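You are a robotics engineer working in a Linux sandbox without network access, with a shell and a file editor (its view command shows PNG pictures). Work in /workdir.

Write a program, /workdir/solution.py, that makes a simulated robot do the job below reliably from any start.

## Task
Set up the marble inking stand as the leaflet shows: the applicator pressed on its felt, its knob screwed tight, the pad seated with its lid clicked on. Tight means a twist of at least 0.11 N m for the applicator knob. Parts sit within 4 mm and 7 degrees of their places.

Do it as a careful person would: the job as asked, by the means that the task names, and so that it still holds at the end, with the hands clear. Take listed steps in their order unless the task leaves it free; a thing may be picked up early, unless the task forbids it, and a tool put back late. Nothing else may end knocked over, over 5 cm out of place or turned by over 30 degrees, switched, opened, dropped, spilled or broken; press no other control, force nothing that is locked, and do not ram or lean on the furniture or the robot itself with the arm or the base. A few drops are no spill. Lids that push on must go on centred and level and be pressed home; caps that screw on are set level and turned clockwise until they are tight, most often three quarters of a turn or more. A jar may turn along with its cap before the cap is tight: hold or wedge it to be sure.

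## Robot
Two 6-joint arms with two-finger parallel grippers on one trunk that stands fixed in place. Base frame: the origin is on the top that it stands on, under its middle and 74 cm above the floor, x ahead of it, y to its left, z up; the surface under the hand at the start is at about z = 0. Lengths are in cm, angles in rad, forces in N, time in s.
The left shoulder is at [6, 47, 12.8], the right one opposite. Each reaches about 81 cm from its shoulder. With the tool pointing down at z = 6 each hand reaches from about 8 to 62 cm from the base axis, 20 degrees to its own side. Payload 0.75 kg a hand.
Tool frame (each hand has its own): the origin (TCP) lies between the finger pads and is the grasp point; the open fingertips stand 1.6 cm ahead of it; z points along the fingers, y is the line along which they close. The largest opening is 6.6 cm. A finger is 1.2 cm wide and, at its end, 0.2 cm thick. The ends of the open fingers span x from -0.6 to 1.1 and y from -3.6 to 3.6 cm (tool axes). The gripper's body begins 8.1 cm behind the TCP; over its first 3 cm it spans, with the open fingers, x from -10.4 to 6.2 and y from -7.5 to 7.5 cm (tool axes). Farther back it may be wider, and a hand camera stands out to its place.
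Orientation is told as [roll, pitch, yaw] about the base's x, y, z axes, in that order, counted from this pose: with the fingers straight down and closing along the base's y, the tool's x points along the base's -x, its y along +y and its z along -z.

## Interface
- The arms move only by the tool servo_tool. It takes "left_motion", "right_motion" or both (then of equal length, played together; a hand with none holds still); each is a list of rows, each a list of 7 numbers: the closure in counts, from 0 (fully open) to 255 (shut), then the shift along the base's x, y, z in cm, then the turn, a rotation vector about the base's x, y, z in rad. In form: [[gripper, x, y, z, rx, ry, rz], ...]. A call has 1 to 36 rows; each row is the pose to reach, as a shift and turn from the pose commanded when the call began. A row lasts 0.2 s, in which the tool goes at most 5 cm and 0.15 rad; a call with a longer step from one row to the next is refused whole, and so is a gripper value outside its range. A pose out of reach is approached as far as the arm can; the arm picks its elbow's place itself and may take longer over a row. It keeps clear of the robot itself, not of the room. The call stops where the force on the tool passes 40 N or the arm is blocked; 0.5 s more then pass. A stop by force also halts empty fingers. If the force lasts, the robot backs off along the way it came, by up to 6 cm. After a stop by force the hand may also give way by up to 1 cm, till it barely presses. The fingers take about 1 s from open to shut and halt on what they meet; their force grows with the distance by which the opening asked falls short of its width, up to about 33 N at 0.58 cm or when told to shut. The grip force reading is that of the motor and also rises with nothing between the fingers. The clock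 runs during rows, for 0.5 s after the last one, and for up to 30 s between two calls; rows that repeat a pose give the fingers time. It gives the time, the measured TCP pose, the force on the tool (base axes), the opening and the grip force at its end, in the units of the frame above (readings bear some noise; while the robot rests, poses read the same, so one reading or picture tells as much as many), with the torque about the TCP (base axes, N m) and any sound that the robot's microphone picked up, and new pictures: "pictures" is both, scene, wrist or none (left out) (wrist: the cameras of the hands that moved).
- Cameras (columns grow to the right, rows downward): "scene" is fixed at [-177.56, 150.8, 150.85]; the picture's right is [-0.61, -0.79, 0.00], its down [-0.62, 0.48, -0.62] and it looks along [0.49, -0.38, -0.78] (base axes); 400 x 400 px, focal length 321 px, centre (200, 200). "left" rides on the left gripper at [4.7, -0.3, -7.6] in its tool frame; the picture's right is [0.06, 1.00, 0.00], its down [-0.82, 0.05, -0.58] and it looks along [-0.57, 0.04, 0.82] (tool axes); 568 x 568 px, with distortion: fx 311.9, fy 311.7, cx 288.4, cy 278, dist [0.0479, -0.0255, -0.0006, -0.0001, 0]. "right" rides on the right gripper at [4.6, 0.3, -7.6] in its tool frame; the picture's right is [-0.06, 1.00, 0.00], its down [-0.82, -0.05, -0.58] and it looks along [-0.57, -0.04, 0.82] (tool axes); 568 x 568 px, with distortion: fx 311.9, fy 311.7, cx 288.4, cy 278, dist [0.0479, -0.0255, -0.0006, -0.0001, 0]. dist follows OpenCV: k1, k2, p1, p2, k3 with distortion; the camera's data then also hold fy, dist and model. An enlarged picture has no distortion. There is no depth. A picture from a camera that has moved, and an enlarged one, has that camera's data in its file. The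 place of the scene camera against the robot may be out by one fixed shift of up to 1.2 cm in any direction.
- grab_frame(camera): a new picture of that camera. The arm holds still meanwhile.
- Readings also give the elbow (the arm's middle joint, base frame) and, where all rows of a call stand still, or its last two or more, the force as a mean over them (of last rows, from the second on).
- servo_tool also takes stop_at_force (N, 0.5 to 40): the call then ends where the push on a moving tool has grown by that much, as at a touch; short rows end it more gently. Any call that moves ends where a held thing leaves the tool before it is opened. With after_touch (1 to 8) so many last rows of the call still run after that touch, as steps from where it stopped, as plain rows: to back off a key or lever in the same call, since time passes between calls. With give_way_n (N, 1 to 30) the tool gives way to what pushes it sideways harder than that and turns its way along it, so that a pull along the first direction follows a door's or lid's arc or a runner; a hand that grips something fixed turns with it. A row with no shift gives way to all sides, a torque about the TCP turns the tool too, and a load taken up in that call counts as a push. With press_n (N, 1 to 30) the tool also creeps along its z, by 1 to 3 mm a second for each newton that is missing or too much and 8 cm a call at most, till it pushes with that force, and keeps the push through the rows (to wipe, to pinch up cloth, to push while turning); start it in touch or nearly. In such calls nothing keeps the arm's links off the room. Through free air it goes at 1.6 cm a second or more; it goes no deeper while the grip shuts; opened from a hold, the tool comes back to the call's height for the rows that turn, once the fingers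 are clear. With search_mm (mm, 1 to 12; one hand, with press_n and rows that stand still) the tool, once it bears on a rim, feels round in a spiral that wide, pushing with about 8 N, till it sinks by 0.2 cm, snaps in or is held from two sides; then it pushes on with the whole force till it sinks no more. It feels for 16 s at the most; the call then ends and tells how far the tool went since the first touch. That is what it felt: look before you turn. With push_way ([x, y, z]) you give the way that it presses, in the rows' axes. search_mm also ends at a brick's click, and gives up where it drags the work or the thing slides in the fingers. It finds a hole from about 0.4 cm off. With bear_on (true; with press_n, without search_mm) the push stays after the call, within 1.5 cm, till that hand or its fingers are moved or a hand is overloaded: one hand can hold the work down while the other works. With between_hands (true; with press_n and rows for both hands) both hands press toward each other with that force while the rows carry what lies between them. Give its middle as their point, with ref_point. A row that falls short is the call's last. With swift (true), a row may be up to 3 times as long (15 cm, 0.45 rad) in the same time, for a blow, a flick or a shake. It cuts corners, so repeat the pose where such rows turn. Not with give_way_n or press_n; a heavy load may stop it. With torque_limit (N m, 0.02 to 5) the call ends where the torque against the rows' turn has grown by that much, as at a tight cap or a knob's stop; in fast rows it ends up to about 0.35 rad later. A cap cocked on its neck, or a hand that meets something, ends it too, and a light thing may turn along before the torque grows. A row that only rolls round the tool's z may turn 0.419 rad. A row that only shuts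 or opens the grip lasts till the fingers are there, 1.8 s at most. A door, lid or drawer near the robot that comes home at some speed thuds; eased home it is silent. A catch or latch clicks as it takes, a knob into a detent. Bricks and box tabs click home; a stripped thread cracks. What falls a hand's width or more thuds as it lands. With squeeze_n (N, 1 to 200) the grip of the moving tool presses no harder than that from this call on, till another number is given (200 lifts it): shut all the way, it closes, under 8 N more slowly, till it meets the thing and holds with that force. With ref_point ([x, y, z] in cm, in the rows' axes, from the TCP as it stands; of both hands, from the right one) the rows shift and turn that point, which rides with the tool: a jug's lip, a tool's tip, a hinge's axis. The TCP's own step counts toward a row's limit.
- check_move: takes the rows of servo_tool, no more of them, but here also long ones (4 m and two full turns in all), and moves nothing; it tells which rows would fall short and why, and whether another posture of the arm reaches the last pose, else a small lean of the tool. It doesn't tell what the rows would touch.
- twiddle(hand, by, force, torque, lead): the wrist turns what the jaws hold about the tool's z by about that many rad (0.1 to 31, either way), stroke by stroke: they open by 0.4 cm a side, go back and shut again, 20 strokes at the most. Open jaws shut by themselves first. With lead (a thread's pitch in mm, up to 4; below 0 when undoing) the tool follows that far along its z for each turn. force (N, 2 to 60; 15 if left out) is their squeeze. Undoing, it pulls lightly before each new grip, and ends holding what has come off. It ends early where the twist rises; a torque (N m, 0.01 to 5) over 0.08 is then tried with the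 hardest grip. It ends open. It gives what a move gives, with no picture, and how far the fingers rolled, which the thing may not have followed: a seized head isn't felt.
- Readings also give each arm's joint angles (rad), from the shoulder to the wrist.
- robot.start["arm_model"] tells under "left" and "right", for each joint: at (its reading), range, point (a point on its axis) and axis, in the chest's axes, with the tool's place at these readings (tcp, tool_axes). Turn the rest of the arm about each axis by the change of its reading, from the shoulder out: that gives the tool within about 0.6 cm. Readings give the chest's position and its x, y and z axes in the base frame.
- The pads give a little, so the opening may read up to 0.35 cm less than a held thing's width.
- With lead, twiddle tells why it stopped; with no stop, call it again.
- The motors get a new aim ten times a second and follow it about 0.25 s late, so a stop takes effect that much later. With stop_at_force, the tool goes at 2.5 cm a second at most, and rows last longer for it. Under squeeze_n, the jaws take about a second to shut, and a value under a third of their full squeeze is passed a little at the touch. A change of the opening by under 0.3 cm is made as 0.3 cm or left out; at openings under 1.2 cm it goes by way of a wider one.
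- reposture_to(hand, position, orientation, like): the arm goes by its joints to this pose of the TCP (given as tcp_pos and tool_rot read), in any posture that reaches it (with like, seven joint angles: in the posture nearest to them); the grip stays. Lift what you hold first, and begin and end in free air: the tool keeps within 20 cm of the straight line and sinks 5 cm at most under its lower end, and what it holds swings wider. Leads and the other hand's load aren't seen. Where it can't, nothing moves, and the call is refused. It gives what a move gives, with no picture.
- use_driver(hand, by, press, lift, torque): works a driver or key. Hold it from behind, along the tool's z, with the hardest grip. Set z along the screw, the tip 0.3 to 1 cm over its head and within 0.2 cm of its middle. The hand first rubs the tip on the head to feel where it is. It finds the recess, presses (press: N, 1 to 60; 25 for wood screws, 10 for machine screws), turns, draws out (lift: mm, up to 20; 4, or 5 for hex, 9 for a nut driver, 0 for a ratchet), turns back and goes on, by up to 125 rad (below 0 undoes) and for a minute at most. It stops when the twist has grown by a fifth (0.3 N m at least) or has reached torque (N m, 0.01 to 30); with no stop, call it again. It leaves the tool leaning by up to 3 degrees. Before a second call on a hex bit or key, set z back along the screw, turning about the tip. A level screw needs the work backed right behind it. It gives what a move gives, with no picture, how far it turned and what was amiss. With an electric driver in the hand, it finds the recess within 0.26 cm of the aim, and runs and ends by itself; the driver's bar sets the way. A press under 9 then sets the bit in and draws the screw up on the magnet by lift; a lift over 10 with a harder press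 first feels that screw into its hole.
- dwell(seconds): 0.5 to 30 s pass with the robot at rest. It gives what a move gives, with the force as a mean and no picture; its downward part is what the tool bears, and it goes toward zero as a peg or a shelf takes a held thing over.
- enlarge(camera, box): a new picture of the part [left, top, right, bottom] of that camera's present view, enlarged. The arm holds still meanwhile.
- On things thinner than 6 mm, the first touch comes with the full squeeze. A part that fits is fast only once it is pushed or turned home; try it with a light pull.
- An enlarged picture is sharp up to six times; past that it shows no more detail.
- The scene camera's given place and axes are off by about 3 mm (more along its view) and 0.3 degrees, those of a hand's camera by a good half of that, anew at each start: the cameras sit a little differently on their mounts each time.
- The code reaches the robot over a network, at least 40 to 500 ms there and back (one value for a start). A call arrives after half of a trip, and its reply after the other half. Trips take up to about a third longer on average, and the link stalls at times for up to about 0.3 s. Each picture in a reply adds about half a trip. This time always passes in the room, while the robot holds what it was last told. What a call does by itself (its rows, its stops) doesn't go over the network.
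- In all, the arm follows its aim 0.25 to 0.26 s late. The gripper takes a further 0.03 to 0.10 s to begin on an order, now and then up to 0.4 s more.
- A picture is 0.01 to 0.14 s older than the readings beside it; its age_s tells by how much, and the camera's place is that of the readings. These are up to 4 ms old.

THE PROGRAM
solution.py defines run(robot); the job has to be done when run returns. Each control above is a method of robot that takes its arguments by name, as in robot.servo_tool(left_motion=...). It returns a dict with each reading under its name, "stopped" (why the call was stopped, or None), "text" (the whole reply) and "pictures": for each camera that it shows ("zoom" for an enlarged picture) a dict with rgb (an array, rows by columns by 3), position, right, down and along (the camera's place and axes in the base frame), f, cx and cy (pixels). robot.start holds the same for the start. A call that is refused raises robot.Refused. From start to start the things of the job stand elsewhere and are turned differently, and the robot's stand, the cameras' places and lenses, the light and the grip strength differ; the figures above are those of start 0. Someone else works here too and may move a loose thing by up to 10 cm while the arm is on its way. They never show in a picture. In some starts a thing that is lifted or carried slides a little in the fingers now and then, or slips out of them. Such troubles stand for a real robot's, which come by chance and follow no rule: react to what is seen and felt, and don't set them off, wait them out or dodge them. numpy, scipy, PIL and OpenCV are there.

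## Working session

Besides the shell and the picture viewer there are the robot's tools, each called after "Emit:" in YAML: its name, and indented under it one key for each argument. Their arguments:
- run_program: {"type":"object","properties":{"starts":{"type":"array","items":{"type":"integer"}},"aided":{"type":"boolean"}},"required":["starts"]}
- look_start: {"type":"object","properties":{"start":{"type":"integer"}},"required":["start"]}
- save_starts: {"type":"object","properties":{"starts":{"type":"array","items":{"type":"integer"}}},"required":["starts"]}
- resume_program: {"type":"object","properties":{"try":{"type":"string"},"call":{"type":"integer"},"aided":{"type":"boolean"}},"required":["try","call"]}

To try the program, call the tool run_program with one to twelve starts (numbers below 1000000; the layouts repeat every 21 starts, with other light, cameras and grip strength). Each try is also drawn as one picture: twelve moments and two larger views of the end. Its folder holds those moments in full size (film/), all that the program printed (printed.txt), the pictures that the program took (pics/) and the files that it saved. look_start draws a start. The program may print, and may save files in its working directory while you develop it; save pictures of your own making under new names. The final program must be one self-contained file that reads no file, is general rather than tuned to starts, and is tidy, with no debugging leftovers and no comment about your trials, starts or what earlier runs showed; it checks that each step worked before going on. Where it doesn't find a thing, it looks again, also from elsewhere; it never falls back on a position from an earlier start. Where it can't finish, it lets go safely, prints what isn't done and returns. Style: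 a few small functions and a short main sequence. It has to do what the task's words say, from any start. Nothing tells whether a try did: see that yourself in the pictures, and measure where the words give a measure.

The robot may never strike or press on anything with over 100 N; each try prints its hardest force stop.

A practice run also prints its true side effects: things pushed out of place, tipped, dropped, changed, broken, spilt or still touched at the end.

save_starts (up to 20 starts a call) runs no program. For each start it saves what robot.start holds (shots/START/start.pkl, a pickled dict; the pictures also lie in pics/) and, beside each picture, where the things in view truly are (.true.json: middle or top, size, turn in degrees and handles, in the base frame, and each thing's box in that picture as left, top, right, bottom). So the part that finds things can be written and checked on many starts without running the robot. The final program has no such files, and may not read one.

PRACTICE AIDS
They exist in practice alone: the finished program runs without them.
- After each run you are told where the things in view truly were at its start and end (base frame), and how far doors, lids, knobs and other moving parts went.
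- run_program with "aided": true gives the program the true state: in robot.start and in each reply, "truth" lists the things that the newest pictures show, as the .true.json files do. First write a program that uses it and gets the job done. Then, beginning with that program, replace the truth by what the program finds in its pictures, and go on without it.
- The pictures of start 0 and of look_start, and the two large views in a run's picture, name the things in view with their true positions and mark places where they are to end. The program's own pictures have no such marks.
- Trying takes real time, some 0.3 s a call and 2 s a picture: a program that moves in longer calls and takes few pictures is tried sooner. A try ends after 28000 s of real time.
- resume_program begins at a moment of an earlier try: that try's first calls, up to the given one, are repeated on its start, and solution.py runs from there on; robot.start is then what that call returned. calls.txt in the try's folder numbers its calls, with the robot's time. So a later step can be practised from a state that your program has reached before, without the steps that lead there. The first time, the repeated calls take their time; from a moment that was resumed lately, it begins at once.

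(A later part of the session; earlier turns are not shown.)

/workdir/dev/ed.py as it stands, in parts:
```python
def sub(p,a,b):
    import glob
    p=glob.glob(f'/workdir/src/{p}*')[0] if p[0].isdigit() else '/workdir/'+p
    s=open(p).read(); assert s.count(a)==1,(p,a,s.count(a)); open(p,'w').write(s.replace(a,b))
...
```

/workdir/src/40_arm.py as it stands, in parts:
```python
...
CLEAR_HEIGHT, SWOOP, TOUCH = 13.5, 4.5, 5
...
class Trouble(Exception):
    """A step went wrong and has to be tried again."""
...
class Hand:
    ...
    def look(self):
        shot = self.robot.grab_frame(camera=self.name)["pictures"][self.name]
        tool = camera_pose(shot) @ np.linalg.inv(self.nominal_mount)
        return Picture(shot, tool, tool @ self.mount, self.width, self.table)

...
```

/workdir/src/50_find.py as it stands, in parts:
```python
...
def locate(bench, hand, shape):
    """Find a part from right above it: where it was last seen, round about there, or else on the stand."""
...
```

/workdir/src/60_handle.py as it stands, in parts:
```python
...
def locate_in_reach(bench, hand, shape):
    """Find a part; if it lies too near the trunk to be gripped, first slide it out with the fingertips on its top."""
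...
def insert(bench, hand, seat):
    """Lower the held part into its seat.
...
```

```bash
cd /workdir && cat src/30_vision.py src/50_find.py
```

```text
# ---------------------------------------------------------------- seeing

def camera_pose(shot):
    pose = shift(*shot["position"])
    pose[:3, :3] = Rotation.from_matrix(np.array([shot["right"], shot["down"], shot["along"]]).T).as_matrix()
    return pose


class Picture:
    """An undistorted hand picture, the poses of its tool and camera, and the pixels that the fingers hide."""

    def __init__(self, shot, tool, camera, width, table):
        self.lens = np.array([[shot["f"], 0, shot["cx"]], [0, shot.get("fy", shot["f"]), shot["cy"]], [0, 0, 1]])
        size = shot["rgb"].shape[1::-1]
        maps = cv2.initUndistortRectifyMap(self.lens, np.array(shot.get("dist", [0.0] * 5)), None, self.lens,
                                           size, cv2.CV_32FC1)
        self.rgb = cv2.remap(shot["rgb"], *maps, cv2.INTER_CUBIC, borderMode=cv2.BORDER_REPLICATE)
        self.smooth = cv2.GaussianBlur(self.rgb.astype(np.float32), (0, 0), 0.7) + 20
        self.log = np.log(self.smooth)
        self.tool, self.camera = tool, camera
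        self.border = (np.minimum(*maps) < 2) | (maps[0] > size[0] - 3) | (maps[1] > size[1] - 3)
        self.hidden = self.border | self.mask([self.finger_outline(width, side) for side in (-1, 1)], 4)
        warm = self.log[~self.hidden & (self.log[..., 0] - self.log[..., 2] > 0.3)]
        self.table = np.median(warm, axis=0) if table is None else table

    def pixels(self, points):
        seen = (points - self.camera[:3, 3]) @ self.camera[:3, :3] @ self.lens.T
        return seen[..., :2] / np.maximum(seen[..., 2:], 0.3)

    def finger_outline(self, width, side):
        near, far, outer, inner = self.pixels(place(self.tool, finger(width, side)))
        return np.array([outer, near, far, far + 9 * (inner - far), outer + [side * 900, 900], outer + [side * 900, -20]])

    def mask(self, polygons, margin):
        mask = np.zeros(self.rgb.shape[:2], np.uint8)
        for polygon in polygons:
            cv2.fillPoly(mask, [np.round(polygon).astype(np.int32)], 1)
        return cv2.dilate(mask, np.ones((2 * margin + 1,) * 2, np.uint8)) > 0

    def hull(self, points):
        return cv2.convexHull(self.pixels(points).astype(np.float32))[:, 0]

    def inside(self, points):
        """Log colours, less the table's, of the pixels in view within the outline of some points."""
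        return self.log[self.mask([self.hull(points)], 0) & ~self.hidden] - self.table

    def covered(self, things, margin=4):
        clouds = [place(pose, piece) for shape, pose in things for piece in shape.pieces + shape.veils]
        return self.mask([self.hull(cloud) for cloud in clouds], margin)


def lookup(image, pixels, outside=0):
    pixels = pixels.astype(np.float32)
    flat = pixels.reshape(len(pixels), -1, 2)
    values = cv2.remap(image, flat[..., 0], flat[..., 1], cv2.INTER_LINEAR, borderValue=(outside,) * 3)
    return values.reshape(pixels.shape[:-1] + image.shape[2:])


def outline(picture, shape, pose):
    """Points (own frame) along a shape's outline and marks, with outward pixel normals and tones."""
    hulls = [picture.hull(place(pose, piece)) for piece in shape.pieces + shape.veils]
    found = []
    for index, (cloud, tone) in enumerate([(piece, shape.tone) for piece in shape.pieces] + shape.marks):
        pixels = picture.pixels(place(pose, cloud))
        ring = cv2.convexHull(pixels.astype(np.float32), returnPoints=False)[:, 0]
        sides = pixels[np.roll(ring, -1)] - pixels[ring]
        lengths = np.linalg.norm(sides, axis=1)
        ends = np.cumsum(lengths)
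        along = np.arange(1, ends[-1], max(2.5, ends[-1] / 110))
        k = np.searchsorted(ends, along)
        back = ((ends[k] - along) / lengths[k])[:, None]
        points = cloud[ring[k]] * back + cloud[np.roll(ring, -1)[k]] * (1 - back)
        normals = sides[k][:, ::-1] * [1, -1] / lengths[k, None]
        keep = np.ones(len(points), bool)
        for other, hull in enumerate(hulls):
            if other != index < len(hulls) or shape.pieces[other][:, 2].max() > cloud[:, 2].max():
                probes = picture.pixels(place(pose, points)) + normals
                keep &= [cv2.pointPolygonTest(hull, tuple(p), False) < 0 for p in probes]
        found.append((points[keep], normals[keep], np.tile(tone, (keep.sum(), 1))))
    return [np.vstack(column) for column in zip(*found)]


def edge_profiles(picture, pixels, normals, tones, hidden, reach):
    """How sharply the tone falls outward, at each half pixel within reach of the expected edge."""
    steps = np.arange(-reach - 1, reach + 1.1, 0.5)
    lines = pixels[:, None] + steps[:, None] * normals[:, None]
    beside = normals[:, None, ::-1] * [1, -1]
    level = sum(lookup(picture.smooth, lines + k * beside, outside=20) for k in (-2, -1, 0, 1, 2))
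    fall = ((level[:, :-4] - level[:, 4:]) / maximum_filter1d(level, 17, axis=1)[:, 2:-2] @ tones[:, :, None])[..., 0]
    fall = np.maximum(fall, -fall * (tones == EITHER).all(axis=1, keepdims=True))
    blind = lookup(hidden, lines, outside=1) > 0
    return fall * ~(blind[:, :-4] | blind[:, 4:]), ~blind[:, 2:-2]


def search(profiles, slopes, centre, spread):
    """The pose step, drawn about centre, that puts the outline on the strongest edges."""
    random = np.random.default_rng(0)
    rows, middle = np.arange(len(profiles)), profiles.shape[1] // 2
    profiles = profiles / (profiles.max(axis=1, keepdims=True) + 0.08)
    mean, scatter = np.zeros(6), np.diag(spread ** 2)
    for blur in middle / 14 * 0.68 ** np.arange(7):
        soft = cv2.dilate(profiles, np.ones((1, 2 * round(blur) + 1), np.uint8))
        soft = np.pad(cv2.GaussianBlur(soft, (0, 0), blur + 0.5, sigmaY=0.01), ((0, 0), (1, 1)))
        steps = random.multivariate_normal(mean, scatter, 1500)
        columns = np.clip(np.round(2 * steps @ slopes.T).astype(int) + middle + 1, 0, 2 * middle + 2)
        score = soft[rows, columns].mean(axis=1) - 0.004 * (((steps - centre) / spread) ** 2).sum(axis=1)
        best = steps[np.argsort(score)[-40:]]
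        mean, scatter = best.mean(axis=0), 1.5 * np.cov(best.T)
    return best[-1]


def nearest_edges(profiles):
    """Distance to each profile's main peak, favouring near ones, and that peak's height."""
    steps = (np.arange(profiles.shape[1]) - profiles.shape[1] // 2) / 2
    k = 1 + np.argmax((profiles * np.exp(-0.5 * (steps / (0.8 * steps[-1])) ** 2))[:, 1:-1], axis=1)
    low, top, high = (profiles[np.arange(len(k)), k + d] for d in (-1, 0, 1))
    return steps[k] + np.clip(0.25 * (low - high) / np.minimum(low - 2 * top + high, -1e-6), -1, 1), top


@dataclass
class Fit:
    pose: np.ndarray
    support: float = 0.0
    shown: float = 0.0


def fit(picture, shape, guess, spread, behind=()):
    """Fit a shape's pose to the picture's edges; spread is the guess's uncertainty in the shape's own axes."""
    spread = np.array(spread, float)
    hidden = (picture.hidden | picture.covered(behind)).astype(np.float32)
    pose = guess
    for wide, reach in ((1, 40), (0.4, 14), (0, 4), (0, 3), (0, 3), (0, 3)):
        points, normals, tones = outline(picture, shape, pose)
        pixels = picture.pixels(place(pose, points))
        slopes = np.stack([((picture.pixels(place(pose @ offset(1e-4 * axis), points)) - pixels) * normals).sum(axis=1)
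                           for axis in np.eye(6)], axis=1) / 1e-4
        pull = as_step(between(pose, guess))
        if wide:
            reach = int(np.clip(3 * wide * np.linalg.norm(slopes * spread, axis=1).mean(), 5, reach))
        profiles, clear = edge_profiles(picture, pixels, normals, tones, hidden, reach)
        shown = clear[:, 2 * reach - 3:2 * reach + 4].all(axis=1)
        if shown.sum() < 15:
            return Fit(guess)
        if wide:
            pose = pose @ offset(search(profiles[shown], slopes[shown], pull, spread))
            continue
        misses, heights = nearest_edges(profiles)
        step = np.zeros(6)
        for _ in range(5):
            weights = shown * np.minimum(heights / 0.1, 1) ** 2 / (1 + ((misses - slopes @ step) / 0.7) ** 2) ** 2
            step = np.linalg.solve(slopes.T * weights @ slopes + np.diag(spread ** -2),
                                   slopes.T @ (weights * misses) + pull / spread ** 2)
        pose = pose @ offset(step)
    return Fit(pose, ((np.abs(misses) < 1.2) & (heights > 0.05))[shown].mean(), shown.mean())


CELL, TURNS = 0.35, 36


def plan_edges(shape):
    """Points on the rectangles that a shape shows from above: x, y, outward direction (in steps) and tone."""
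    rectangles = [(shape.size[0] + 0.2, shape.size[1] + 0.2, 0, shape.tone)]
    rectangles += [(*np.ptp(cloud, axis=0)[:2], cloud[:, 0].mean(), tone) for cloud, tone in shape.marks
                   if tone not in (STEEL, EITHER)]
    for length, width, x, tone in rectangles:
        for quarter, (out, across) in enumerate([(length, width), (width, length)] * 2):
            for along in np.linspace(-0.4, 0.4, max(3, round(across / 1.1))):
                point = complex(out / 2, along * across) * 1j ** quarter + x
                yield point, quarter * TURNS // 4, tone


def spot(picture, shape, grid, allowed):
    """Score and flat pose of the best match of a shape's rectangles on a level grid of points."""
    pixels = picture.pixels(grid)
    view = lookup(cv2.GaussianBlur(picture.log, (0, 0), 0.6), pixels) - picture.table
    blind = cv2.dilate(lookup(picture.hidden.astype(np.float32), pixels, 1), np.ones((5, 5), np.uint8)) > 0
    edges, margin = list(plan_edges(shape)), 32
    directions = np.exp(2j * np.pi * np.arange(TURNS) / TURNS)
    falls = {}
    for tone in {tone for _, _, tone in edges}:
        level = view @ np.float32(tone)
        dx, dy = np.gradient(cv2.GaussianBlur(np.maximum(level, 0) if tone == shape.tone else level, (0, 0), 1))
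        steep = np.hypot(dx, dy) + 1e-6
        for k, way in enumerate(directions):
            fall = np.maximum(-(dx * way.real + dy * way.imag) / steep, 0) ** 3 * steep / (steep + 0.025) * ~blind
            fall = cv2.dilate(fall.astype(np.float32), np.ones((3, 3), np.uint8))
            falls[tone, k] = np.pad(np.where(blind, 0.3, fall), margin)
    scores = np.zeros((TURNS, *blind.shape), np.float32)
    for (k, way), (point, outward, tone) in product(enumerate(directions), edges):
        i, j = margin + round((point * way).real / CELL), margin + round((point * way).imag / CELL)
        scores[k] += falls[tone, (k + outward) % TURNS][i:i + blind.shape[0], j:j + blind.shape[1]] / len(edges)
    scores = gaussian_filter(scores, (0.7, 1, 1), mode="wrap") * allowed
    k, i, j = np.unravel_index(scores.argmax(), scores.shape)
    return float(scores[k, i, j]), shift(*grid[i, j]) @ turn(z=2 * math.pi * k / TURNS)


def level_grid(middle, reach):
    xs, ys = (np.arange(m - r, m + r, CELL) for m, r in zip(middle, reach))
    return np.stack(np.meshgrid(xs, ys, [middle[2]], indexing="ij"), axis=-1)[:, :, 0]


def fills(picture, shape, pose):
    """Whether the inside of a part's fitted outline has the tone that it should."""
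    core, tone = shape.marks[0] if shape is LID else (np.vstack(shape.pieces), shape.tone)
    colours = picture.inside(place(pose, (core + core.mean(axis=0)) / 2))
    return colours.size and np.median(colours @ tone) > (-0.3 if shape is LID else 0.05)


def right_end_up(picture, pose):
    """Whether a standing knob shows the dark dot of its hole just if the pose has it on its head."""
    on_its_head = pose[2, 2] < 0
    colours = picture.inside(place(pose, turned((0.75, 0 if on_its_head else KNOB_TOP))))
    return colours.size and on_its_head == (np.ptp(np.percentile(colours[:, 0], [5, 50])) > 0.55)


def find(picture, shape, near, reach, avoid=()):
    """Fits of a shape within reach of a point, away from the points to avoid; steep poses are tried last."""
    loose = (0.5, 0.5, 1.0, 0.2, 0.2, 0.1)
    spread = (0.5, 0.5, 1.0, 0.07, 0.07, 0.1) if shape in (STAND, FELT) else loose
    starts = [np.eye(4), HALF_TURN] if shape in (STAND, LID) else [np.eye(4)]
    if shape is KNOB:
        spread = (1.0, 0.5, 0.5, 0.15, 0.15, 1e-3)
        starts = [ON_ITS_SIDE, HALF_TURN @ ON_ITS_SIDE, np.eye(4), ON_ITS_HEAD]
    flats = []
    for height in (0.3, 1.8, 3.3):
        grid = level_grid((*near[:2], height), (reach + shape.size[0] / 2 + 1,) * 2)
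        allowed = np.linalg.norm(grid[..., :2] - near[:2], axis=-1) < reach
        for point in avoid:
            allowed &= np.linalg.norm(grid[..., :2] - point[:2], axis=-1) > 3.5
        score, flat = spot(picture, shape, grid, allowed)
        top = shape.size[2] * (1 if shape in (STAND, LID) else 0.5)
        flats += [flat @ shift(z=-top) @ start for start in starts if score > 0.4]
    fits = [fit(picture, shape, flat, spread) for flat in flats]
    if shape not in (STAND, KNOB) and best_fit(fits).support < 0.8:
        fits += [fit(picture, shape, flat @ turn(*tilt), loose) for flat in flats
                 for tilt in ((0.6, 0), (-0.6, 0), (0, 0.35), (0, -0.35))]
    for seen in fits:
        if shape is KNOB and lean(seen.pose) < 0.6:
            seen.support -= 0.1    # the head of a lying knob looks much like a standing knob
    return fits


def best_fit(fits):
    return max(fits, key=lambda seen: seen.support * seen.shown, default=Fit(np.eye(4)))


def refit(picture, shape, guess, spread, behind=()):
    """Fit about a guess; if that is poor, also about guesses moved across the view."""
    fits = [fit(picture, shape, guess, spread, behind)]
    if fits[0].support < 0.75:
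        steps = [picture.camera[:3, :2] @ step for step in product((-1.5, 0, 1.5), repeat=2) if any(step)]
        fits += [fit(picture, shape, shift(*step) @ guess, np.maximum(spread, (0.5, 0.5, 0.5, 0, 0, 0)), behind)
                 for step in steps]
    return best_fit(fits)


# ---------------------------------------------------------------- finding things

SURVEY_VIEWS, SURVEY_HEIGHT = [(27, 25), (10, 25)], 32


class Bench:
    """The two hands, where each thing was last seen, and the parts that sit on the stand (in its frame)."""

    def __init__(self, robot):
        self.hands = [Hand(robot, LEFT), Hand(robot, RIGHT)]
        self.known, self.seated, self.view = {}, {}, None
        self.troubles, self.random = 0, np.random.default_rng(0)

    def on_stand(self, stand):
        return [(shape, stand @ pose) for shape, pose in self.seated.items() if shape is not FELT]

    def rank(self, options, merit):
        """The options, best first; after trouble near-best ones get a turn too, so that a retry differs."""
        return sorted(options, key=lambda option: -merit(option) - 0.3 * min(self.troubles, 3) * self.random.random())


def high_view(hand, x, y):
    return shift(x, y * hand.side, SURVEY_HEIGHT) @ turn(y=0.2) @ DOWN


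def survey(bench):
    """Look over the whole table with both hands and note roughly where the loose things lie."""
    pictures = []
    for hand in bench.hands:
        for x, y in SURVEY_VIEWS + min(bench.troubles, 1) * bench.random.uniform(-4, 3, (2, 2)):
            hand.travel(high_view(hand, x, y))
            if hand.table is None:
                hand.calibrate()
            pictures.append(hand.look())
        hand.travel(hand.rest)
    grid = level_grid((12, 0, 1.7), (28, 52))
    allowed = (np.hypot(grid[..., 0], grid[..., 1]) > 8) & (np.hypot(grid[..., 0] - 6, abs(grid[..., 1]) - 47) > 10.5)
    for shape in (STAND, LID, PAD, BLOCK, FELT, KNOB):
        if shape not in bench.seated:
            score, flat = max((spot(picture, shape, grid, allowed) for picture in pictures), key=lambda found: found[0])
            bench.known[shape] = shift(z=-1.5) @ flat
            allowed &= (abs(place(np.linalg.inv(flat), grid)[..., :2]) > np.array(shape.size[:2]) / 2 + 1.2).any(axis=-1)


def reach_ahead(tool):
    """How far the hand comes toward the foot of the leaflet, which leans away from the robot."""
    return (place(tool, HAND_BODY[:, :3]) @ [1, 0, -0.4] + HAND_BODY[:, 3]).max()


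def comfort(hand, *tools):
    """How well tool poses suit the arm: room to spare first, then a hand that stays near and little wrist roll."""
    room = min(clearance(hand.side, tool) for tool in tools)
    ahead = max(reach_ahead(tool) for tool in tools)
    return 2 * min(room, 2) - 0.5 * max(0, ahead - 28) - 0.1 * abs(joints_for(hand.side, tools[0])[5])


def suitability(bench, hand, tool):
    """Comfort at a working pose and on the way in, less a penalty for crowding the stand and the parts on it."""
    way = [tool, tool @ shift(z=-3.5), tool @ shift(z=-7)]
    gaps = [gap_to(shape, pose, near) - 0.7 for shape, pose in bench.on_stand(hand.stand) for near in way]
    return comfort(hand, *way) + 5 * min(0, gap_to(STAND, hand.stand, tool), *gaps)


def middle(shape, pose):
    return place(pose, [0, 0, KNOB_MIDDLE if shape is KNOB else 0])


def doubt(shape, cm):
    """The spread of a pose that is known to about so many cm."""
    return np.array([1, 1, 1, 0.2, 0.2, 1e-3 if shape is KNOB else 0.15]) * cm


def look_over(bench, hand, point, headings, height):
    views = [shift(*point[:2], 1) @ turn(z=angle) @ turn(roll, pitch) @ DOWN @ shift(1.5, 0, -height)
             for angle, pitch, roll in product(headings, (0, 0.3, -0.3), (0, 0.3, -0.3))]
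    hand.travel(bench.rank(views, lambda view: comfort(hand, view) - 3 * lean(view @ DOWN))[0])
    return hand.look()


def study_stand(bench, hand):
    """Find the stand from right above it, as this hand reads it."""
    pose = bench.known[STAND]
    for _ in range(3):
        picture = bench.view = look_over(bench, hand, pose[:3, 3], heading(pose) + np.array([0.5, -0.5]) * math.pi, 14)
        found = best_fit(find(picture, STAND, pose[:3, 3], 12)).pose
        guesses = [guess for guess in (pose, found, found @ HALF_TURN) if guess[:3, 0] @ pose[:3, 0] > 0 or not bench.seated]
        seen = best_fit(fit(picture, STAND, guess, (0.5, 0.5, 0.5, 0.05, 0.05, 0.05), bench.on_stand(guess))
                        for guess in guesses)
        if seen.support < 0.7:
            break
        pose = hand.stand = bench.known[STAND] = seen.pose
        if np.linalg.norm(between(picture.tool, pose)[:2, 3] - [-1.5, 0]) < 3:
            return
    raise Lost("the stand is not to be seen")


def track_stand(bench, hand, picture, cm=0.3, also_behind=()):
    """Renew the stand's pose from a picture that shows part of it."""
    behind = bench.on_stand(hand.stand) + list(also_behind)
    spread = np.array([1, 1, 1, 0.04, 0.04, 0.06]) * cm
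    seen = best_fit([refit(picture, STAND, hand.stand, spread, behind), fit(picture, STAND, hand.stand, spread / 4, behind)])
    if seen.support < 0.6:
        raise Trouble("the stand is not where it was")
    hand.stand = bench.known[STAND] = seen.pose


def over_stand(hand, shape, pose):
    return (abs(middle(shape, between(hand.stand, pose))[:2]) < np.array(STAND.size[:2]) / 2 - 1).all()


def plausible(hand, picture, shape, seen):
    """Whether a fitted part has its own looks and does not sink into the stand or the table."""
    pose = seen.pose
    if shape is FELT and seen.support < 0.8:    # any white strip gives three of its sides
        return False
    if shape is KNOB and abs(pose[2, 2]) > 0.8 and not right_end_up(picture, pose):
        return False
    floor = POCKET_FLOOR - 0.7 if over_stand(hand, shape, pose) and shape.tone != WOOD else -3
    return place(between(hand.stand, pose), shape.points)[:, 2].min() > floor and fills(picture, shape, pose)


def past_shadow(picture, seen):
    """The pad's shadow can pass for its edge, so that it seems too near; its outline then takes in some table."""

    def merit(option):
        colours = picture.inside(place(option.pose, PAD.points))
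        table = (colours + 0.3 * picture.table) @ [1, 0, -1] > 0
        return option.support - table.sum() / (table.size + 1)

    farther = shift(*0.1 * (seen.pose - picture.camera)[:3, 3]) @ seen.pose
    return max(seen, fit(picture, PAD, farther, doubt(PAD, 0.25)), key=merit)


def locate(bench, hand, shape):
    """Find a part from right above it: where it was last seen, round about there, or else on the stand."""
    pose, elsewhere = bench.known[shape], [hand.stand]
    pockets = place(hand.stand, [[SMALL_POCKET, 0, 0], [LARGE_POCKET, 0, 0]])
    for _ in range(5):
        point, seen = middle(shape, pose), Fit(pose)
        headings = np.arange(8) * math.pi / 4 if shape is KNOB else heading(pose) + np.array([0, math.pi])
        picture = look_over(bench, hand, point, headings, 12)
        for reach, avoid in ((4, ()), (13, pockets), (13, ())):
            if seen.support < 0.75:
                fits = find(picture, shape, point, reach, avoid)
                seen = best_fit([seen] + [found for found in fits if plausible(hand, picture, shape, found)])
        if seen.support > 0.55:
            pose = bench.known[shape] = seen.pose
            if seen.shown > 0.85 and np.linalg.norm((middle(shape, pose) - point)[:2]) < 2.5:
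                return pose
        elif elsewhere:
            pose = elsewhere.pop()
        else:
            break
    raise Lost(f"the {shape.name} is not to be found")
```

```bash
cd /workdir; cat dev/ed.py; cat dev/build.py; cat dev/summ.py
```

```text
def sub(p,a,b):
    import glob
    p=glob.glob(f'/workdir/src/{p}*')[0] if p[0].isdigit() else '/workdir/'+p
    s=open(p).read(); assert s.count(a)==1,(p,a,s.count(a)); open(p,'w').write(s.replace(a,b))
def between_marks(p,a,b,new):
    import glob
    p=glob.glob(f'/workdir/src/{p}*')[0] if p[0].isdigit() else '/workdir/'+p
    s=open(p).read(); i=s.index(a); j=s.index(b,i+1) if b else len(s); open(p,'w').write(s[:i]+new+s[j:])
"""build.py [final | dev | inject SALT part[:rows]... | path/to/experiment.py]"""
import sys, glob
mode = sys.argv[1] if len(sys.argv) > 1 else 'dev'
text = ''.join(open(f).read() for f in sorted(glob.glob('/workdir/src/*.py')))
if mode.endswith('.py'): text += '\n\n' + open(mode).read()
if mode != 'final': text += open('/workdir/dev/hooks.py').read()
if mode == 'inject':
    tops = {a.split(':')[0]: int((a + ':70').split(':')[1]) for a in sys.argv[3:]}
    text += f'\nSALT, TOPS = {sys.argv[2]}, {tops}\n' + open('/workdir/dev/inject.py').read()
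if mode == 'fault': text += f'\nFAULTS = {sys.argv[2:]}\n' + open('/workdir/dev/inject2.py').read()
compile(text, 'solution.py', 'exec')
open('/workdir/solution.py', 'w').write(text)
"""summ.py RUNPREFIX: one line per run"""
import sys,glob,re
for d in sorted(glob.glob(f'/workdir/runs/{sys.argv[1]}*')):
    L=open(d+'/out.txt').read().split('\n'); n=0; out=[]; tw=[]; fz=0; sus=[]
    for l in L:
        if ' line_up ' in l: n+=1
        if ' insert ' in l: out.append(f'{n}'); n=0
        if 'INSPECT' in l:
            if n: out.append(f'{n}'); n=0
            out.append(l.split()[2][0]+('' if 'True' in l else '!')+re.search(r'su (\S+)/',l)[1][1:])
        if ' twist ' in l: tw.append(l.split()[2])
        if ' stroke ' in l: fz=max(fz,abs(float(re.search(r'Fz (\S+)',l)[1])))
        if '  seize ' in l and 'lean' in l: sus.append(l.split()[2][0]+l.split()[3][0].upper()+l.split()[5]+('' if float(l.split()[9])<6 else f'(F{l.split()[9]})'))
    print(d.split('/')[-1],' '.join(out),'|',' '.join(sus),'| tw',tw[-2:],'strokes',sum(' stroke ' in l for l in L),'Fz',fz,'room',min([float(l.split()[2]) for l in L if 'ROOM' in l],default=''),'REACH'*any('REACH' in l for l in L),[l for l in L if 'real time' in l][0].split('] ')[1])
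```

```bash
cd /workdir && python3 - <<'E'
import sys; sys.path.insert(0,'dev')
from ed import sub
sub('70',"        pose = locate_in_reach(bench, hand, shape)\n        if lean","        pose = locate(bench, hand, shape)\n        if lean")
sub('60',"    bench.known[shape] = outward @ pose\n","")
sub('60',"""-(pose @ grasp)[:3, 2])
        picture = hand.look()
""","""-(pose @ grasp)[:3, 2])
        if hand.push > 3 * TOUCH:
            raise Trouble("something is in the way of the fingers")
        picture = hand.look()
""")
E
python3 dev/build.py dev && timeout 300 python3 dev/fake.py r0-3 2>&1 | tail -8
```

```text
0 210 2518 st 14 fL0 kL14 kL28 bL9 kL0 pR9 lR0 H 5/7 6/14 5/7 4/7 5/8 {} {} []
1 191 2262 st 14 fL0 kL34 bL9 kR0 pR0 lR0 H 5/7 6/11 5/8 5/7 5/8 {} {} []
2 167 2055 st 9 fL0 kL34 bL0 kL0 pR0 lR0 H 5/7 6/13 5/7 5/7 5/8 {'pad:close_in/travel': 0.2, 'pad:close_in': 0.2} {} []
```

Emit:
run_program:
  starts: [525,526,527,528,529,530,531,532,533,534,535,536]
  aided: true

```text
start 525: the program ran to its end; ended at 743 s after 326 calls; force stops 0; side effects: none; picture: runs/086_start525/film.png
truly, at the start (base frame, cm): marble inking stand middle [20.6, 0.4, 1.1], turned 18.0 degrees; applicator block middle [27.2, 25.8, 2.3], turned -1.0 degrees; small solvent pad middle [26.5, -38.2, 1.2], turned 126.0 degrees; applicator knob middle [19.6, 34.4, 2.2], turned 159.0 degrees; solvent pad lid middle [1.1, -17.6, 0.7], turned -177.0 degrees; inking leaflet middle [48.8, 6.3, 13.3], turned -76.0 degrees; solvent pad board middle [17.3, -23.3, 0.4], turned -76.0 degrees; applicator parts board middle [20.0, 24.1, 0.8], turned -76.0 degrees
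truly, at the end (base frame, cm): marble inking stand middle [20.6, 0.3, 1.1], turned 18.0 degrees; white blending felt middle [16.1, -1.2, 1.6], turned 16.0 degrees; applicator block middle [16.1, -1.1, 3.2], turned -164.0 degrees; small solvent pad middle [24.0, 1.4, 2.6], turned 18.0 degrees; applicator knob middle [16.1, -1.1, 5.7], turned -75.0 degrees; solvent pad lid middle [24.0, 1.4, 3.5], turned -162.0 degrees; solvent pad board middle [17.3, -23.3, 0.4], turned -76.0 degrees; applicator parts board middle [20.0, 24.1, 0.8], turned -76.0 degrees
[246] pad: the pad has moved
[326] The inking stand is set up.

start 526: the program ran to its end; ended at 693 s after 322 calls; force stops 0; side effects: none; picture: runs/086_start526/film.png
truly, at the start (base frame, cm): marble inking stand middle [21.2, 0.2, 1.1], turned -90.0 degrees; applicator block middle [2.0, 23.7, 1.5], turned -114.0 degrees; solvent pad lid middle [21.4, -22.0, 1.5], turned -151.0 degrees; inking leaflet middle [49.0, 1.3, 13.3], turned -96.0 degrees; applicator parts board middle [17.5, 21.0, 0.8], turned -89.0 degrees; solvent pad board middle [13.4, -27.0, 0.4], turned -98.0 degrees
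truly, at the end (base frame, cm): marble inking stand middle [21.2, 0.2, 1.1], turned -90.0 degrees; applicator block middle [21.2, 4.9, 3.2], turned -92.0 degrees; applicator knob middle [21.2, 4.9, 5.7], turned -136.0 degrees; solvent pad lid middle [21.2, -3.3, 3.5], turned -90.0 degrees; solvent pad board middle [13.4, -27.0, 0.4], turned -98.0 degrees; applicator parts board middle [17.5, 21.0, 0.8], turned -89.0 degrees
[322] The inking stand is set up.

start 527: the program ran to its end; ended at 856 s after 344 calls; force stops 0; side effects: none; picture: runs/086_start527/film.png
truly, at the start (base frame, cm): marble inking stand middle [20.0, -4.1, 1.1], turned -148.0 degrees; applicator block middle [25.6, 15.3, 2.1], turned 161.0 degrees; small solvent pad middle [5.2, -27.0, 1.8], turned -19.0 degrees; solvent pad lid middle [19.3, -19.3, 1.5], turned -29.0 degrees; inking leaflet middle [48.9, -6.0, 13.3], turned -110.0 degrees; solvent pad board middle [15.6, -25.8, 0.4], turned -94.0 degrees; applicator parts board middle [15.9, 25.7, 0.8], turned -86.0 degrees; blank tag carton middle [67.0, 48.0, 3.0], turned -98.0 degrees
truly, at the end (base frame, cm): marble inking stand middle [20.0, -4.1, 1.1], turned -148.0 degrees; applicator block middle [24.0, -1.6, 3.2], turned 30.0 degrees; small solvent pad middle [16.9, -6.1, 2.6], turned -148.0 degrees; applicator knob middle [24.0, -1.6, 5.7], turned 165.0 degrees; solvent pad lid middle [16.9, -6.1, 3.5], turned -148.0 degrees; applicator parts board middle [15.9, 25.7, 0.8], turned -86.0 degrees; solvent pad board middle [15.6, -25.9, 0.4], turned -94.0 degrees
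[344] The inking stand is set up.

start 528: the program ran to its end; ended at 854 s after 335 calls; force stops 0; side effects: none; picture: runs/086_start528/film.png
truly, at the start (base frame, cm): marble inking stand middle [20.2, -1.3, 1.1], turned -129.0 degrees; applicator block middle [28.4, 22.3, 2.0], turned 107.0 degrees; small solvent pad middle [12.3, -17.7, 2.0], turned -74.0 degrees; solvent pad lid middle [22.8, -31.9, 1.5], turned 122.0 degrees; craft foil roll middle [68.0, -53.0, 7.5], turned 90.0 degrees; applicator parts board middle [16.6, 26.9, 0.8], turned -73.0 degrees; solvent pad board middle [15.7, -27.6, 0.4], turned -116.0 degrees; inking leaflet middle [46.9, -7.8, 13.3], turned -103.0 degrees
truly, at the end (base frame, cm): marble inking stand middle [20.2, -1.3, 1.1], turned -129.0 degrees; applicator block middle [23.1, 2.4, 3.2], turned -131.0 degrees; small solvent pad middle [17.9, -4.2, 2.6], turned -129.0 degrees; applicator knob middle [23.1, 2.3, 5.7], turned -106.0 degrees; solvent pad lid middle [17.9, -4.2, 3.5], turned 51.0 degrees; applicator parts board middle [16.6, 26.9, 0.8], turned -73.0 degrees; solvent pad board middle [15.7, -27.6, 0.4], turned -116.0 degrees
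[335] The inking stand is set up.

start 529: the program ran to its end; ended at 661 s after 324 calls; force stops 0; side effects: none; picture: runs/086_start529/film.png
truly, at the start (base frame, cm): marble inking stand middle [19.7, 0.9, 1.1], turned 19.0 degrees; applicator block middle [20.6, 23.4, 2.3], turned -117.0 degrees; small solvent pad middle [13.1, -25.6, 2.0], turned 65.0 degrees; craft foil roll middle [68.0, -53.0, 7.5], turned 90.0 degrees; solvent pad board middle [12.5, -26.7, 0.4], turned -97.0 degrees; applicator parts board middle [11.8, 23.8, 0.8], turned -70.0 degrees; inking leaflet middle [47.3, 8.5, 13.3], turned -72.0 degrees; blank tag carton middle [67.0, 48.0, 3.0], turned -98.0 degrees
truly, at the end (base frame, cm): marble inking stand middle [19.7, 0.8, 1.1], turned 19.0 degrees; applicator block middle [15.3, -0.7, 3.2], turned -162.0 degrees; applicator knob middle [15.3, -0.7, 5.7], turned -28.0 degrees; solvent pad lid middle [23.2, 2.1, 3.5], turned 19.0 degrees; applicator parts board middle [11.8, 23.8, 0.8], turned -70.0 degrees; solvent pad board middle [12.5, -26.8, 0.4], turned -97.0 degrees
[324] The inking stand is set up.

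start 530: the program ran to its end; ended at 862 s after 366 calls; force stops 0; side effects: none; picture: runs/086_start530/film.png
truly, at the start (base frame, cm): marble inking stand middle [22.1, -2.0, 1.1], turned 158.0 degrees; applicator block middle [22.8, 31.4, 1.9], turned -44.0 degrees; small solvent pad middle [5.4, -14.9, 1.7], turned -62.0 degrees; craft foil roll middle [68.0, -53.0, 7.5], turned 90.0 degrees; inking leaflet middle [48.2, -12.8, 13.3], turned -80.0 degrees; applicator parts board middle [11.7, 26.6, 0.8], turned -79.0 degrees; solvent pad board middle [13.5, -24.4, 0.4], turned -110.0 degrees
truly, at the end (base frame, cm): marble inking stand middle [22.1, -1.9, 1.1], turned 158.0 degrees; applicator block middle [26.4, -3.7, 3.2], turned -24.0 degrees; small solvent pad middle [18.7, -0.5, 2.6], turned 158.0 degrees; applicator knob middle [26.4, -3.7, 5.7], turned -73.0 degrees; solvent pad lid middle [18.7, -0.5, 3.5], turned -22.0 degrees; applicator parts board middle [11.7, 26.6, 0.8], turned -79.0 degrees; solvent pad board middle [13.4, -24.4, 0.4], turned -110.0 degrees
[116] block: the block has moved
[366] The inking stand is set up.

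start 531: the program ran to its end; ended at 776 s after 335 calls; force stops 0; side effects: none; picture: runs/086_start531/film.png
truly, at the start (base frame, cm): marble inking stand middle [22.5, 5.4, 1.1], turned 21.0 degrees; applicator block middle [26.9, 28.5, 1.5], turned 77.0 degrees; craft foil roll middle [68.0, -53.0, 7.5], turned 90.0 degrees; applicator parts board middle [12.4, 26.0, 0.8], turned -91.0 degrees; inking leaflet middle [49.2, 6.3, 13.3], turned -98.0 degrees; solvent pad board middle [15.8, -25.1, 0.4], turned -104.0 degrees; blank tag carton middle [67.0, 48.0, 3.0], turned -98.0 degrees
truly, at the end (base frame, cm): marble inking stand middle [22.5, 5.3, 1.1], turned 21.0 degrees; white blending felt middle [18.1, 3.7, 1.6], turned 20.0 degrees; applicator block middle [18.1, 3.7, 3.2], turned 19.0 degrees; applicator knob middle [18.1, 3.7, 5.7], turned -113.0 degrees; solvent pad lid middle [25.9, 6.7, 3.5], turned -159.0 degrees; applicator parts board middle [12.4, 26.0, 0.8], turned -91.0 degrees; solvent pad board middle [15.8, -25.1, 0.4], turned -104.0 degrees
[290] lid: the lid has moved
[335] The inking stand is set up.

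start 532: the program ran to its end; ended at 868 s after 353 calls; force stops 0; side effects: none; picture: runs/086_start532/film.png
truly, at the start (base frame, cm): marble inking stand middle [17.5, -3.1, 1.1], turned -19.0 degrees; applicator block middle [26.7, 14.5, 1.5], turned -61.0 degrees; small solvent pad middle [19.1, -16.5, 2.0], turned -138.0 degrees; solvent pad lid middle [28.5, -25.0, 1.4], turned -152.0 degrees; craft foil roll middle [68.0, -53.0, 7.5], turned 90.0 degrees; blank tag carton middle [67.0, 48.0, 3.0], turned -98.0 degrees; solvent pad board middle [18.9, -23.7, 0.4], turned -97.0 degrees; applicator parts board middle [15.0, 26.5, 0.8], turned -90.0 degrees
truly, at the end (base frame, cm): marble inking stand middle [17.5, -3.2, 1.1], turned -19.0 degrees; white blending felt middle [13.0, -1.6, 1.6], turned -21.0 degrees; applicator block middle [13.1, -1.6, 3.2], turned -21.0 degrees; small solvent pad middle [20.9, -4.3, 2.6], turned -19.0 degrees; applicator knob middle [13.1, -1.6, 5.7], turned 107.0 degrees; solvent pad lid middle [20.9, -4.3, 3.5], turned -19.0 degrees; applicator parts board middle [14.8, 26.8, 0.8], turned -90.0 degrees; solvent pad board middle [18.9, -23.7, 0.4], turned -97.0 degrees
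[353] The inking stand is set up.

start 533: the program ran to its end; ended at 669 s after 295 calls; force stops 0; side effects: none; picture: runs/086_start533/film.png
truly, at the start (base frame, cm): marble inking stand middle [18.8, 4.7, 1.1], turned -14.0 degrees; applicator block middle [17.3, 26.2, 2.3], turned -62.0 degrees; solvent pad lid middle [4.2, -18.6, 1.1], turned 132.0 degrees; craft foil roll middle [68.0, -53.0, 7.5], turned 90.0 degrees; solvent pad board middle [18.1, -19.1, 0.4], turned -59.0 degrees; applicator parts board middle [13.2, 26.1, 0.8], turned -78.0 degrees
truly, at the end (base frame, cm): marble inking stand middle [18.8, 4.7, 1.1], turned -14.0 degrees; applicator block middle [14.3, 5.8, 3.2], turned -17.0 degrees; small solvent pad middle [22.3, 3.8, 2.6], turned 166.0 degrees; applicator knob middle [14.3, 5.8, 5.7], turned -56.0 degrees; solvent pad lid middle [22.3, 3.8, 3.5], turned 166.0 degrees; applicator parts board middle [13.2, 26.1, 0.8], turned -78.0 degrees; solvent pad board middle [18.1, -19.1, 0.4], turned -59.0 degrees
[295] The inking stand is set up.

start 534: the program ran to its end; ended at 840 s after 334 calls; force stops 0; side effects: none; picture: runs/086_start534/film.png
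truly, at the start (base frame, cm): marble inking stand middle [16.7, 1.9, 1.1], turned -49.0 degrees; white blending felt middle [20.8, -20.1, 1.8], turned 83.0 degrees; applicator block middle [24.1, -29.8, 2.3], turned 11.0 degrees; small solvent pad middle [26.8, 27.1, 2.0], turned 158.0 degrees; solvent pad lid middle [26.9, 16.0, 1.5], turned -1.0 degrees; applicator parts board middle [16.1, -24.1, 0.8], turned 83.0 degrees; solvent pad board middle [18.3, 23.3, 0.4], turned 90.0 degrees
truly, at the end (base frame, cm): marble inking stand middle [16.8, 1.9, 1.1], turned -49.0 degrees; applicator block middle [13.7, 5.5, 3.2], turned 129.0 degrees; small solvent pad middle [19.2, -0.8, 2.6], turned 131.0 degrees; applicator knob middle [13.7, 5.5, 5.7], turned 165.0 degrees; solvent pad lid middle [19.2, -0.8, 3.5], turned -49.0 degrees; applicator parts board middle [16.1, -24.1, 0.8], turned 83.0 degrees; solvent pad board middle [18.3, 23.3, 0.4], turned 90.0 degrees; inking leaflet middle [-19.3, -1.4, 13.3], turned 86.0 degrees
[93] block: the right arm was stopped: stopped in row 4 (right hand): the held thing left the tool; the commanded pose is now the measured one
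[334] The inking stand is set up.

start 535: the program ran to its end; ended at 648 s after 297 calls; force stops 0; side effects: none; picture: runs/086_start535/film.png
truly, at the start (base frame, cm): marble inking stand middle [19.9, 3.0, 1.1], turned -143.0 degrees; applicator block middle [6.6, 23.8, 1.9], turned 46.0 degrees; small solvent pad middle [4.5, -15.2, 1.6], turned -167.0 degrees; solvent pad lid middle [21.8, -21.7, 1.5], turned -145.0 degrees; craft foil roll middle [68.0, -53.0, 7.5], turned 90.0 degrees; applicator parts board middle [18.3, 25.1, 0.8], turned -89.0 degrees; solvent pad board middle [14.8, -27.1, 0.4], turned -104.0 degrees; inking leaflet middle [47.0, -8.8, 13.3], turned -106.0 degrees
truly, at the end (base frame, cm): marble inking stand middle [20.0, 3.0, 1.1], turned -143.0 degrees; applicator block middle [23.7, 5.8, 3.2], turned 35.0 degrees; small solvent pad middle [17.1, 0.8, 2.6], turned 37.0 degrees; applicator knob middle [23.7, 5.8, 5.7], turned 138.0 degrees; solvent pad lid middle [17.1, 0.8, 3.5], turned -143.0 degrees; solvent pad board middle [14.8, -27.1, 0.4], turned -104.0 degrees; applicator parts board middle [18.3, 25.1, 0.8], turned -89.0 degrees
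[297] The inking stand is set up.

start 536: the program ran to its end; ended at 697 s after 291 calls; force stops 0; side effects: none; picture: runs/086_start536/film.png
truly, at the start (base frame, cm): marble inking stand middle [18.8, 0.4, 1.1], turned 41.0 degrees; applicator block middle [2.6, 22.4, 1.5], turned -76.0 degrees; small solvent pad middle [13.7, -24.1, 2.0], turned 113.0 degrees; solvent pad lid middle [27.7, -20.6, 0.7], turned -25.0 degrees; craft foil roll middle [68.0, -53.0, 7.5], turned 90.0 degrees; applicator parts board middle [16.6, 22.3, 0.8], turned -85.0 degrees; solvent pad board middle [10.4, -24.9, 0.4], turned -86.0 degrees; inking leaflet middle [45.2, -5.4, 13.3], turned -94.0 degrees
truly, at the end (base frame, cm): marble inking stand middle [18.8, 0.4, 1.1], turned 41.0 degrees; white blending felt middle [15.2, -2.7, 1.6], turned 39.0 degrees; applicator block middle [15.2, -2.6, 3.2], turned 39.0 degrees; small solvent pad middle [21.5, 2.9, 2.6], turned -139.0 degrees; applicator knob middle [15.2, -2.6, 5.7], turned -48.0 degrees; solvent pad lid middle [21.5, 2.9, 3.5], turned 41.0 degrees; solvent pad board middle [10.4, -24.9, 0.4], turned -86.0 degrees; applicator parts board middle [16.6, 22.3, 0.8], turned -85.0 degrees
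[291] The inking stand is set up.
```

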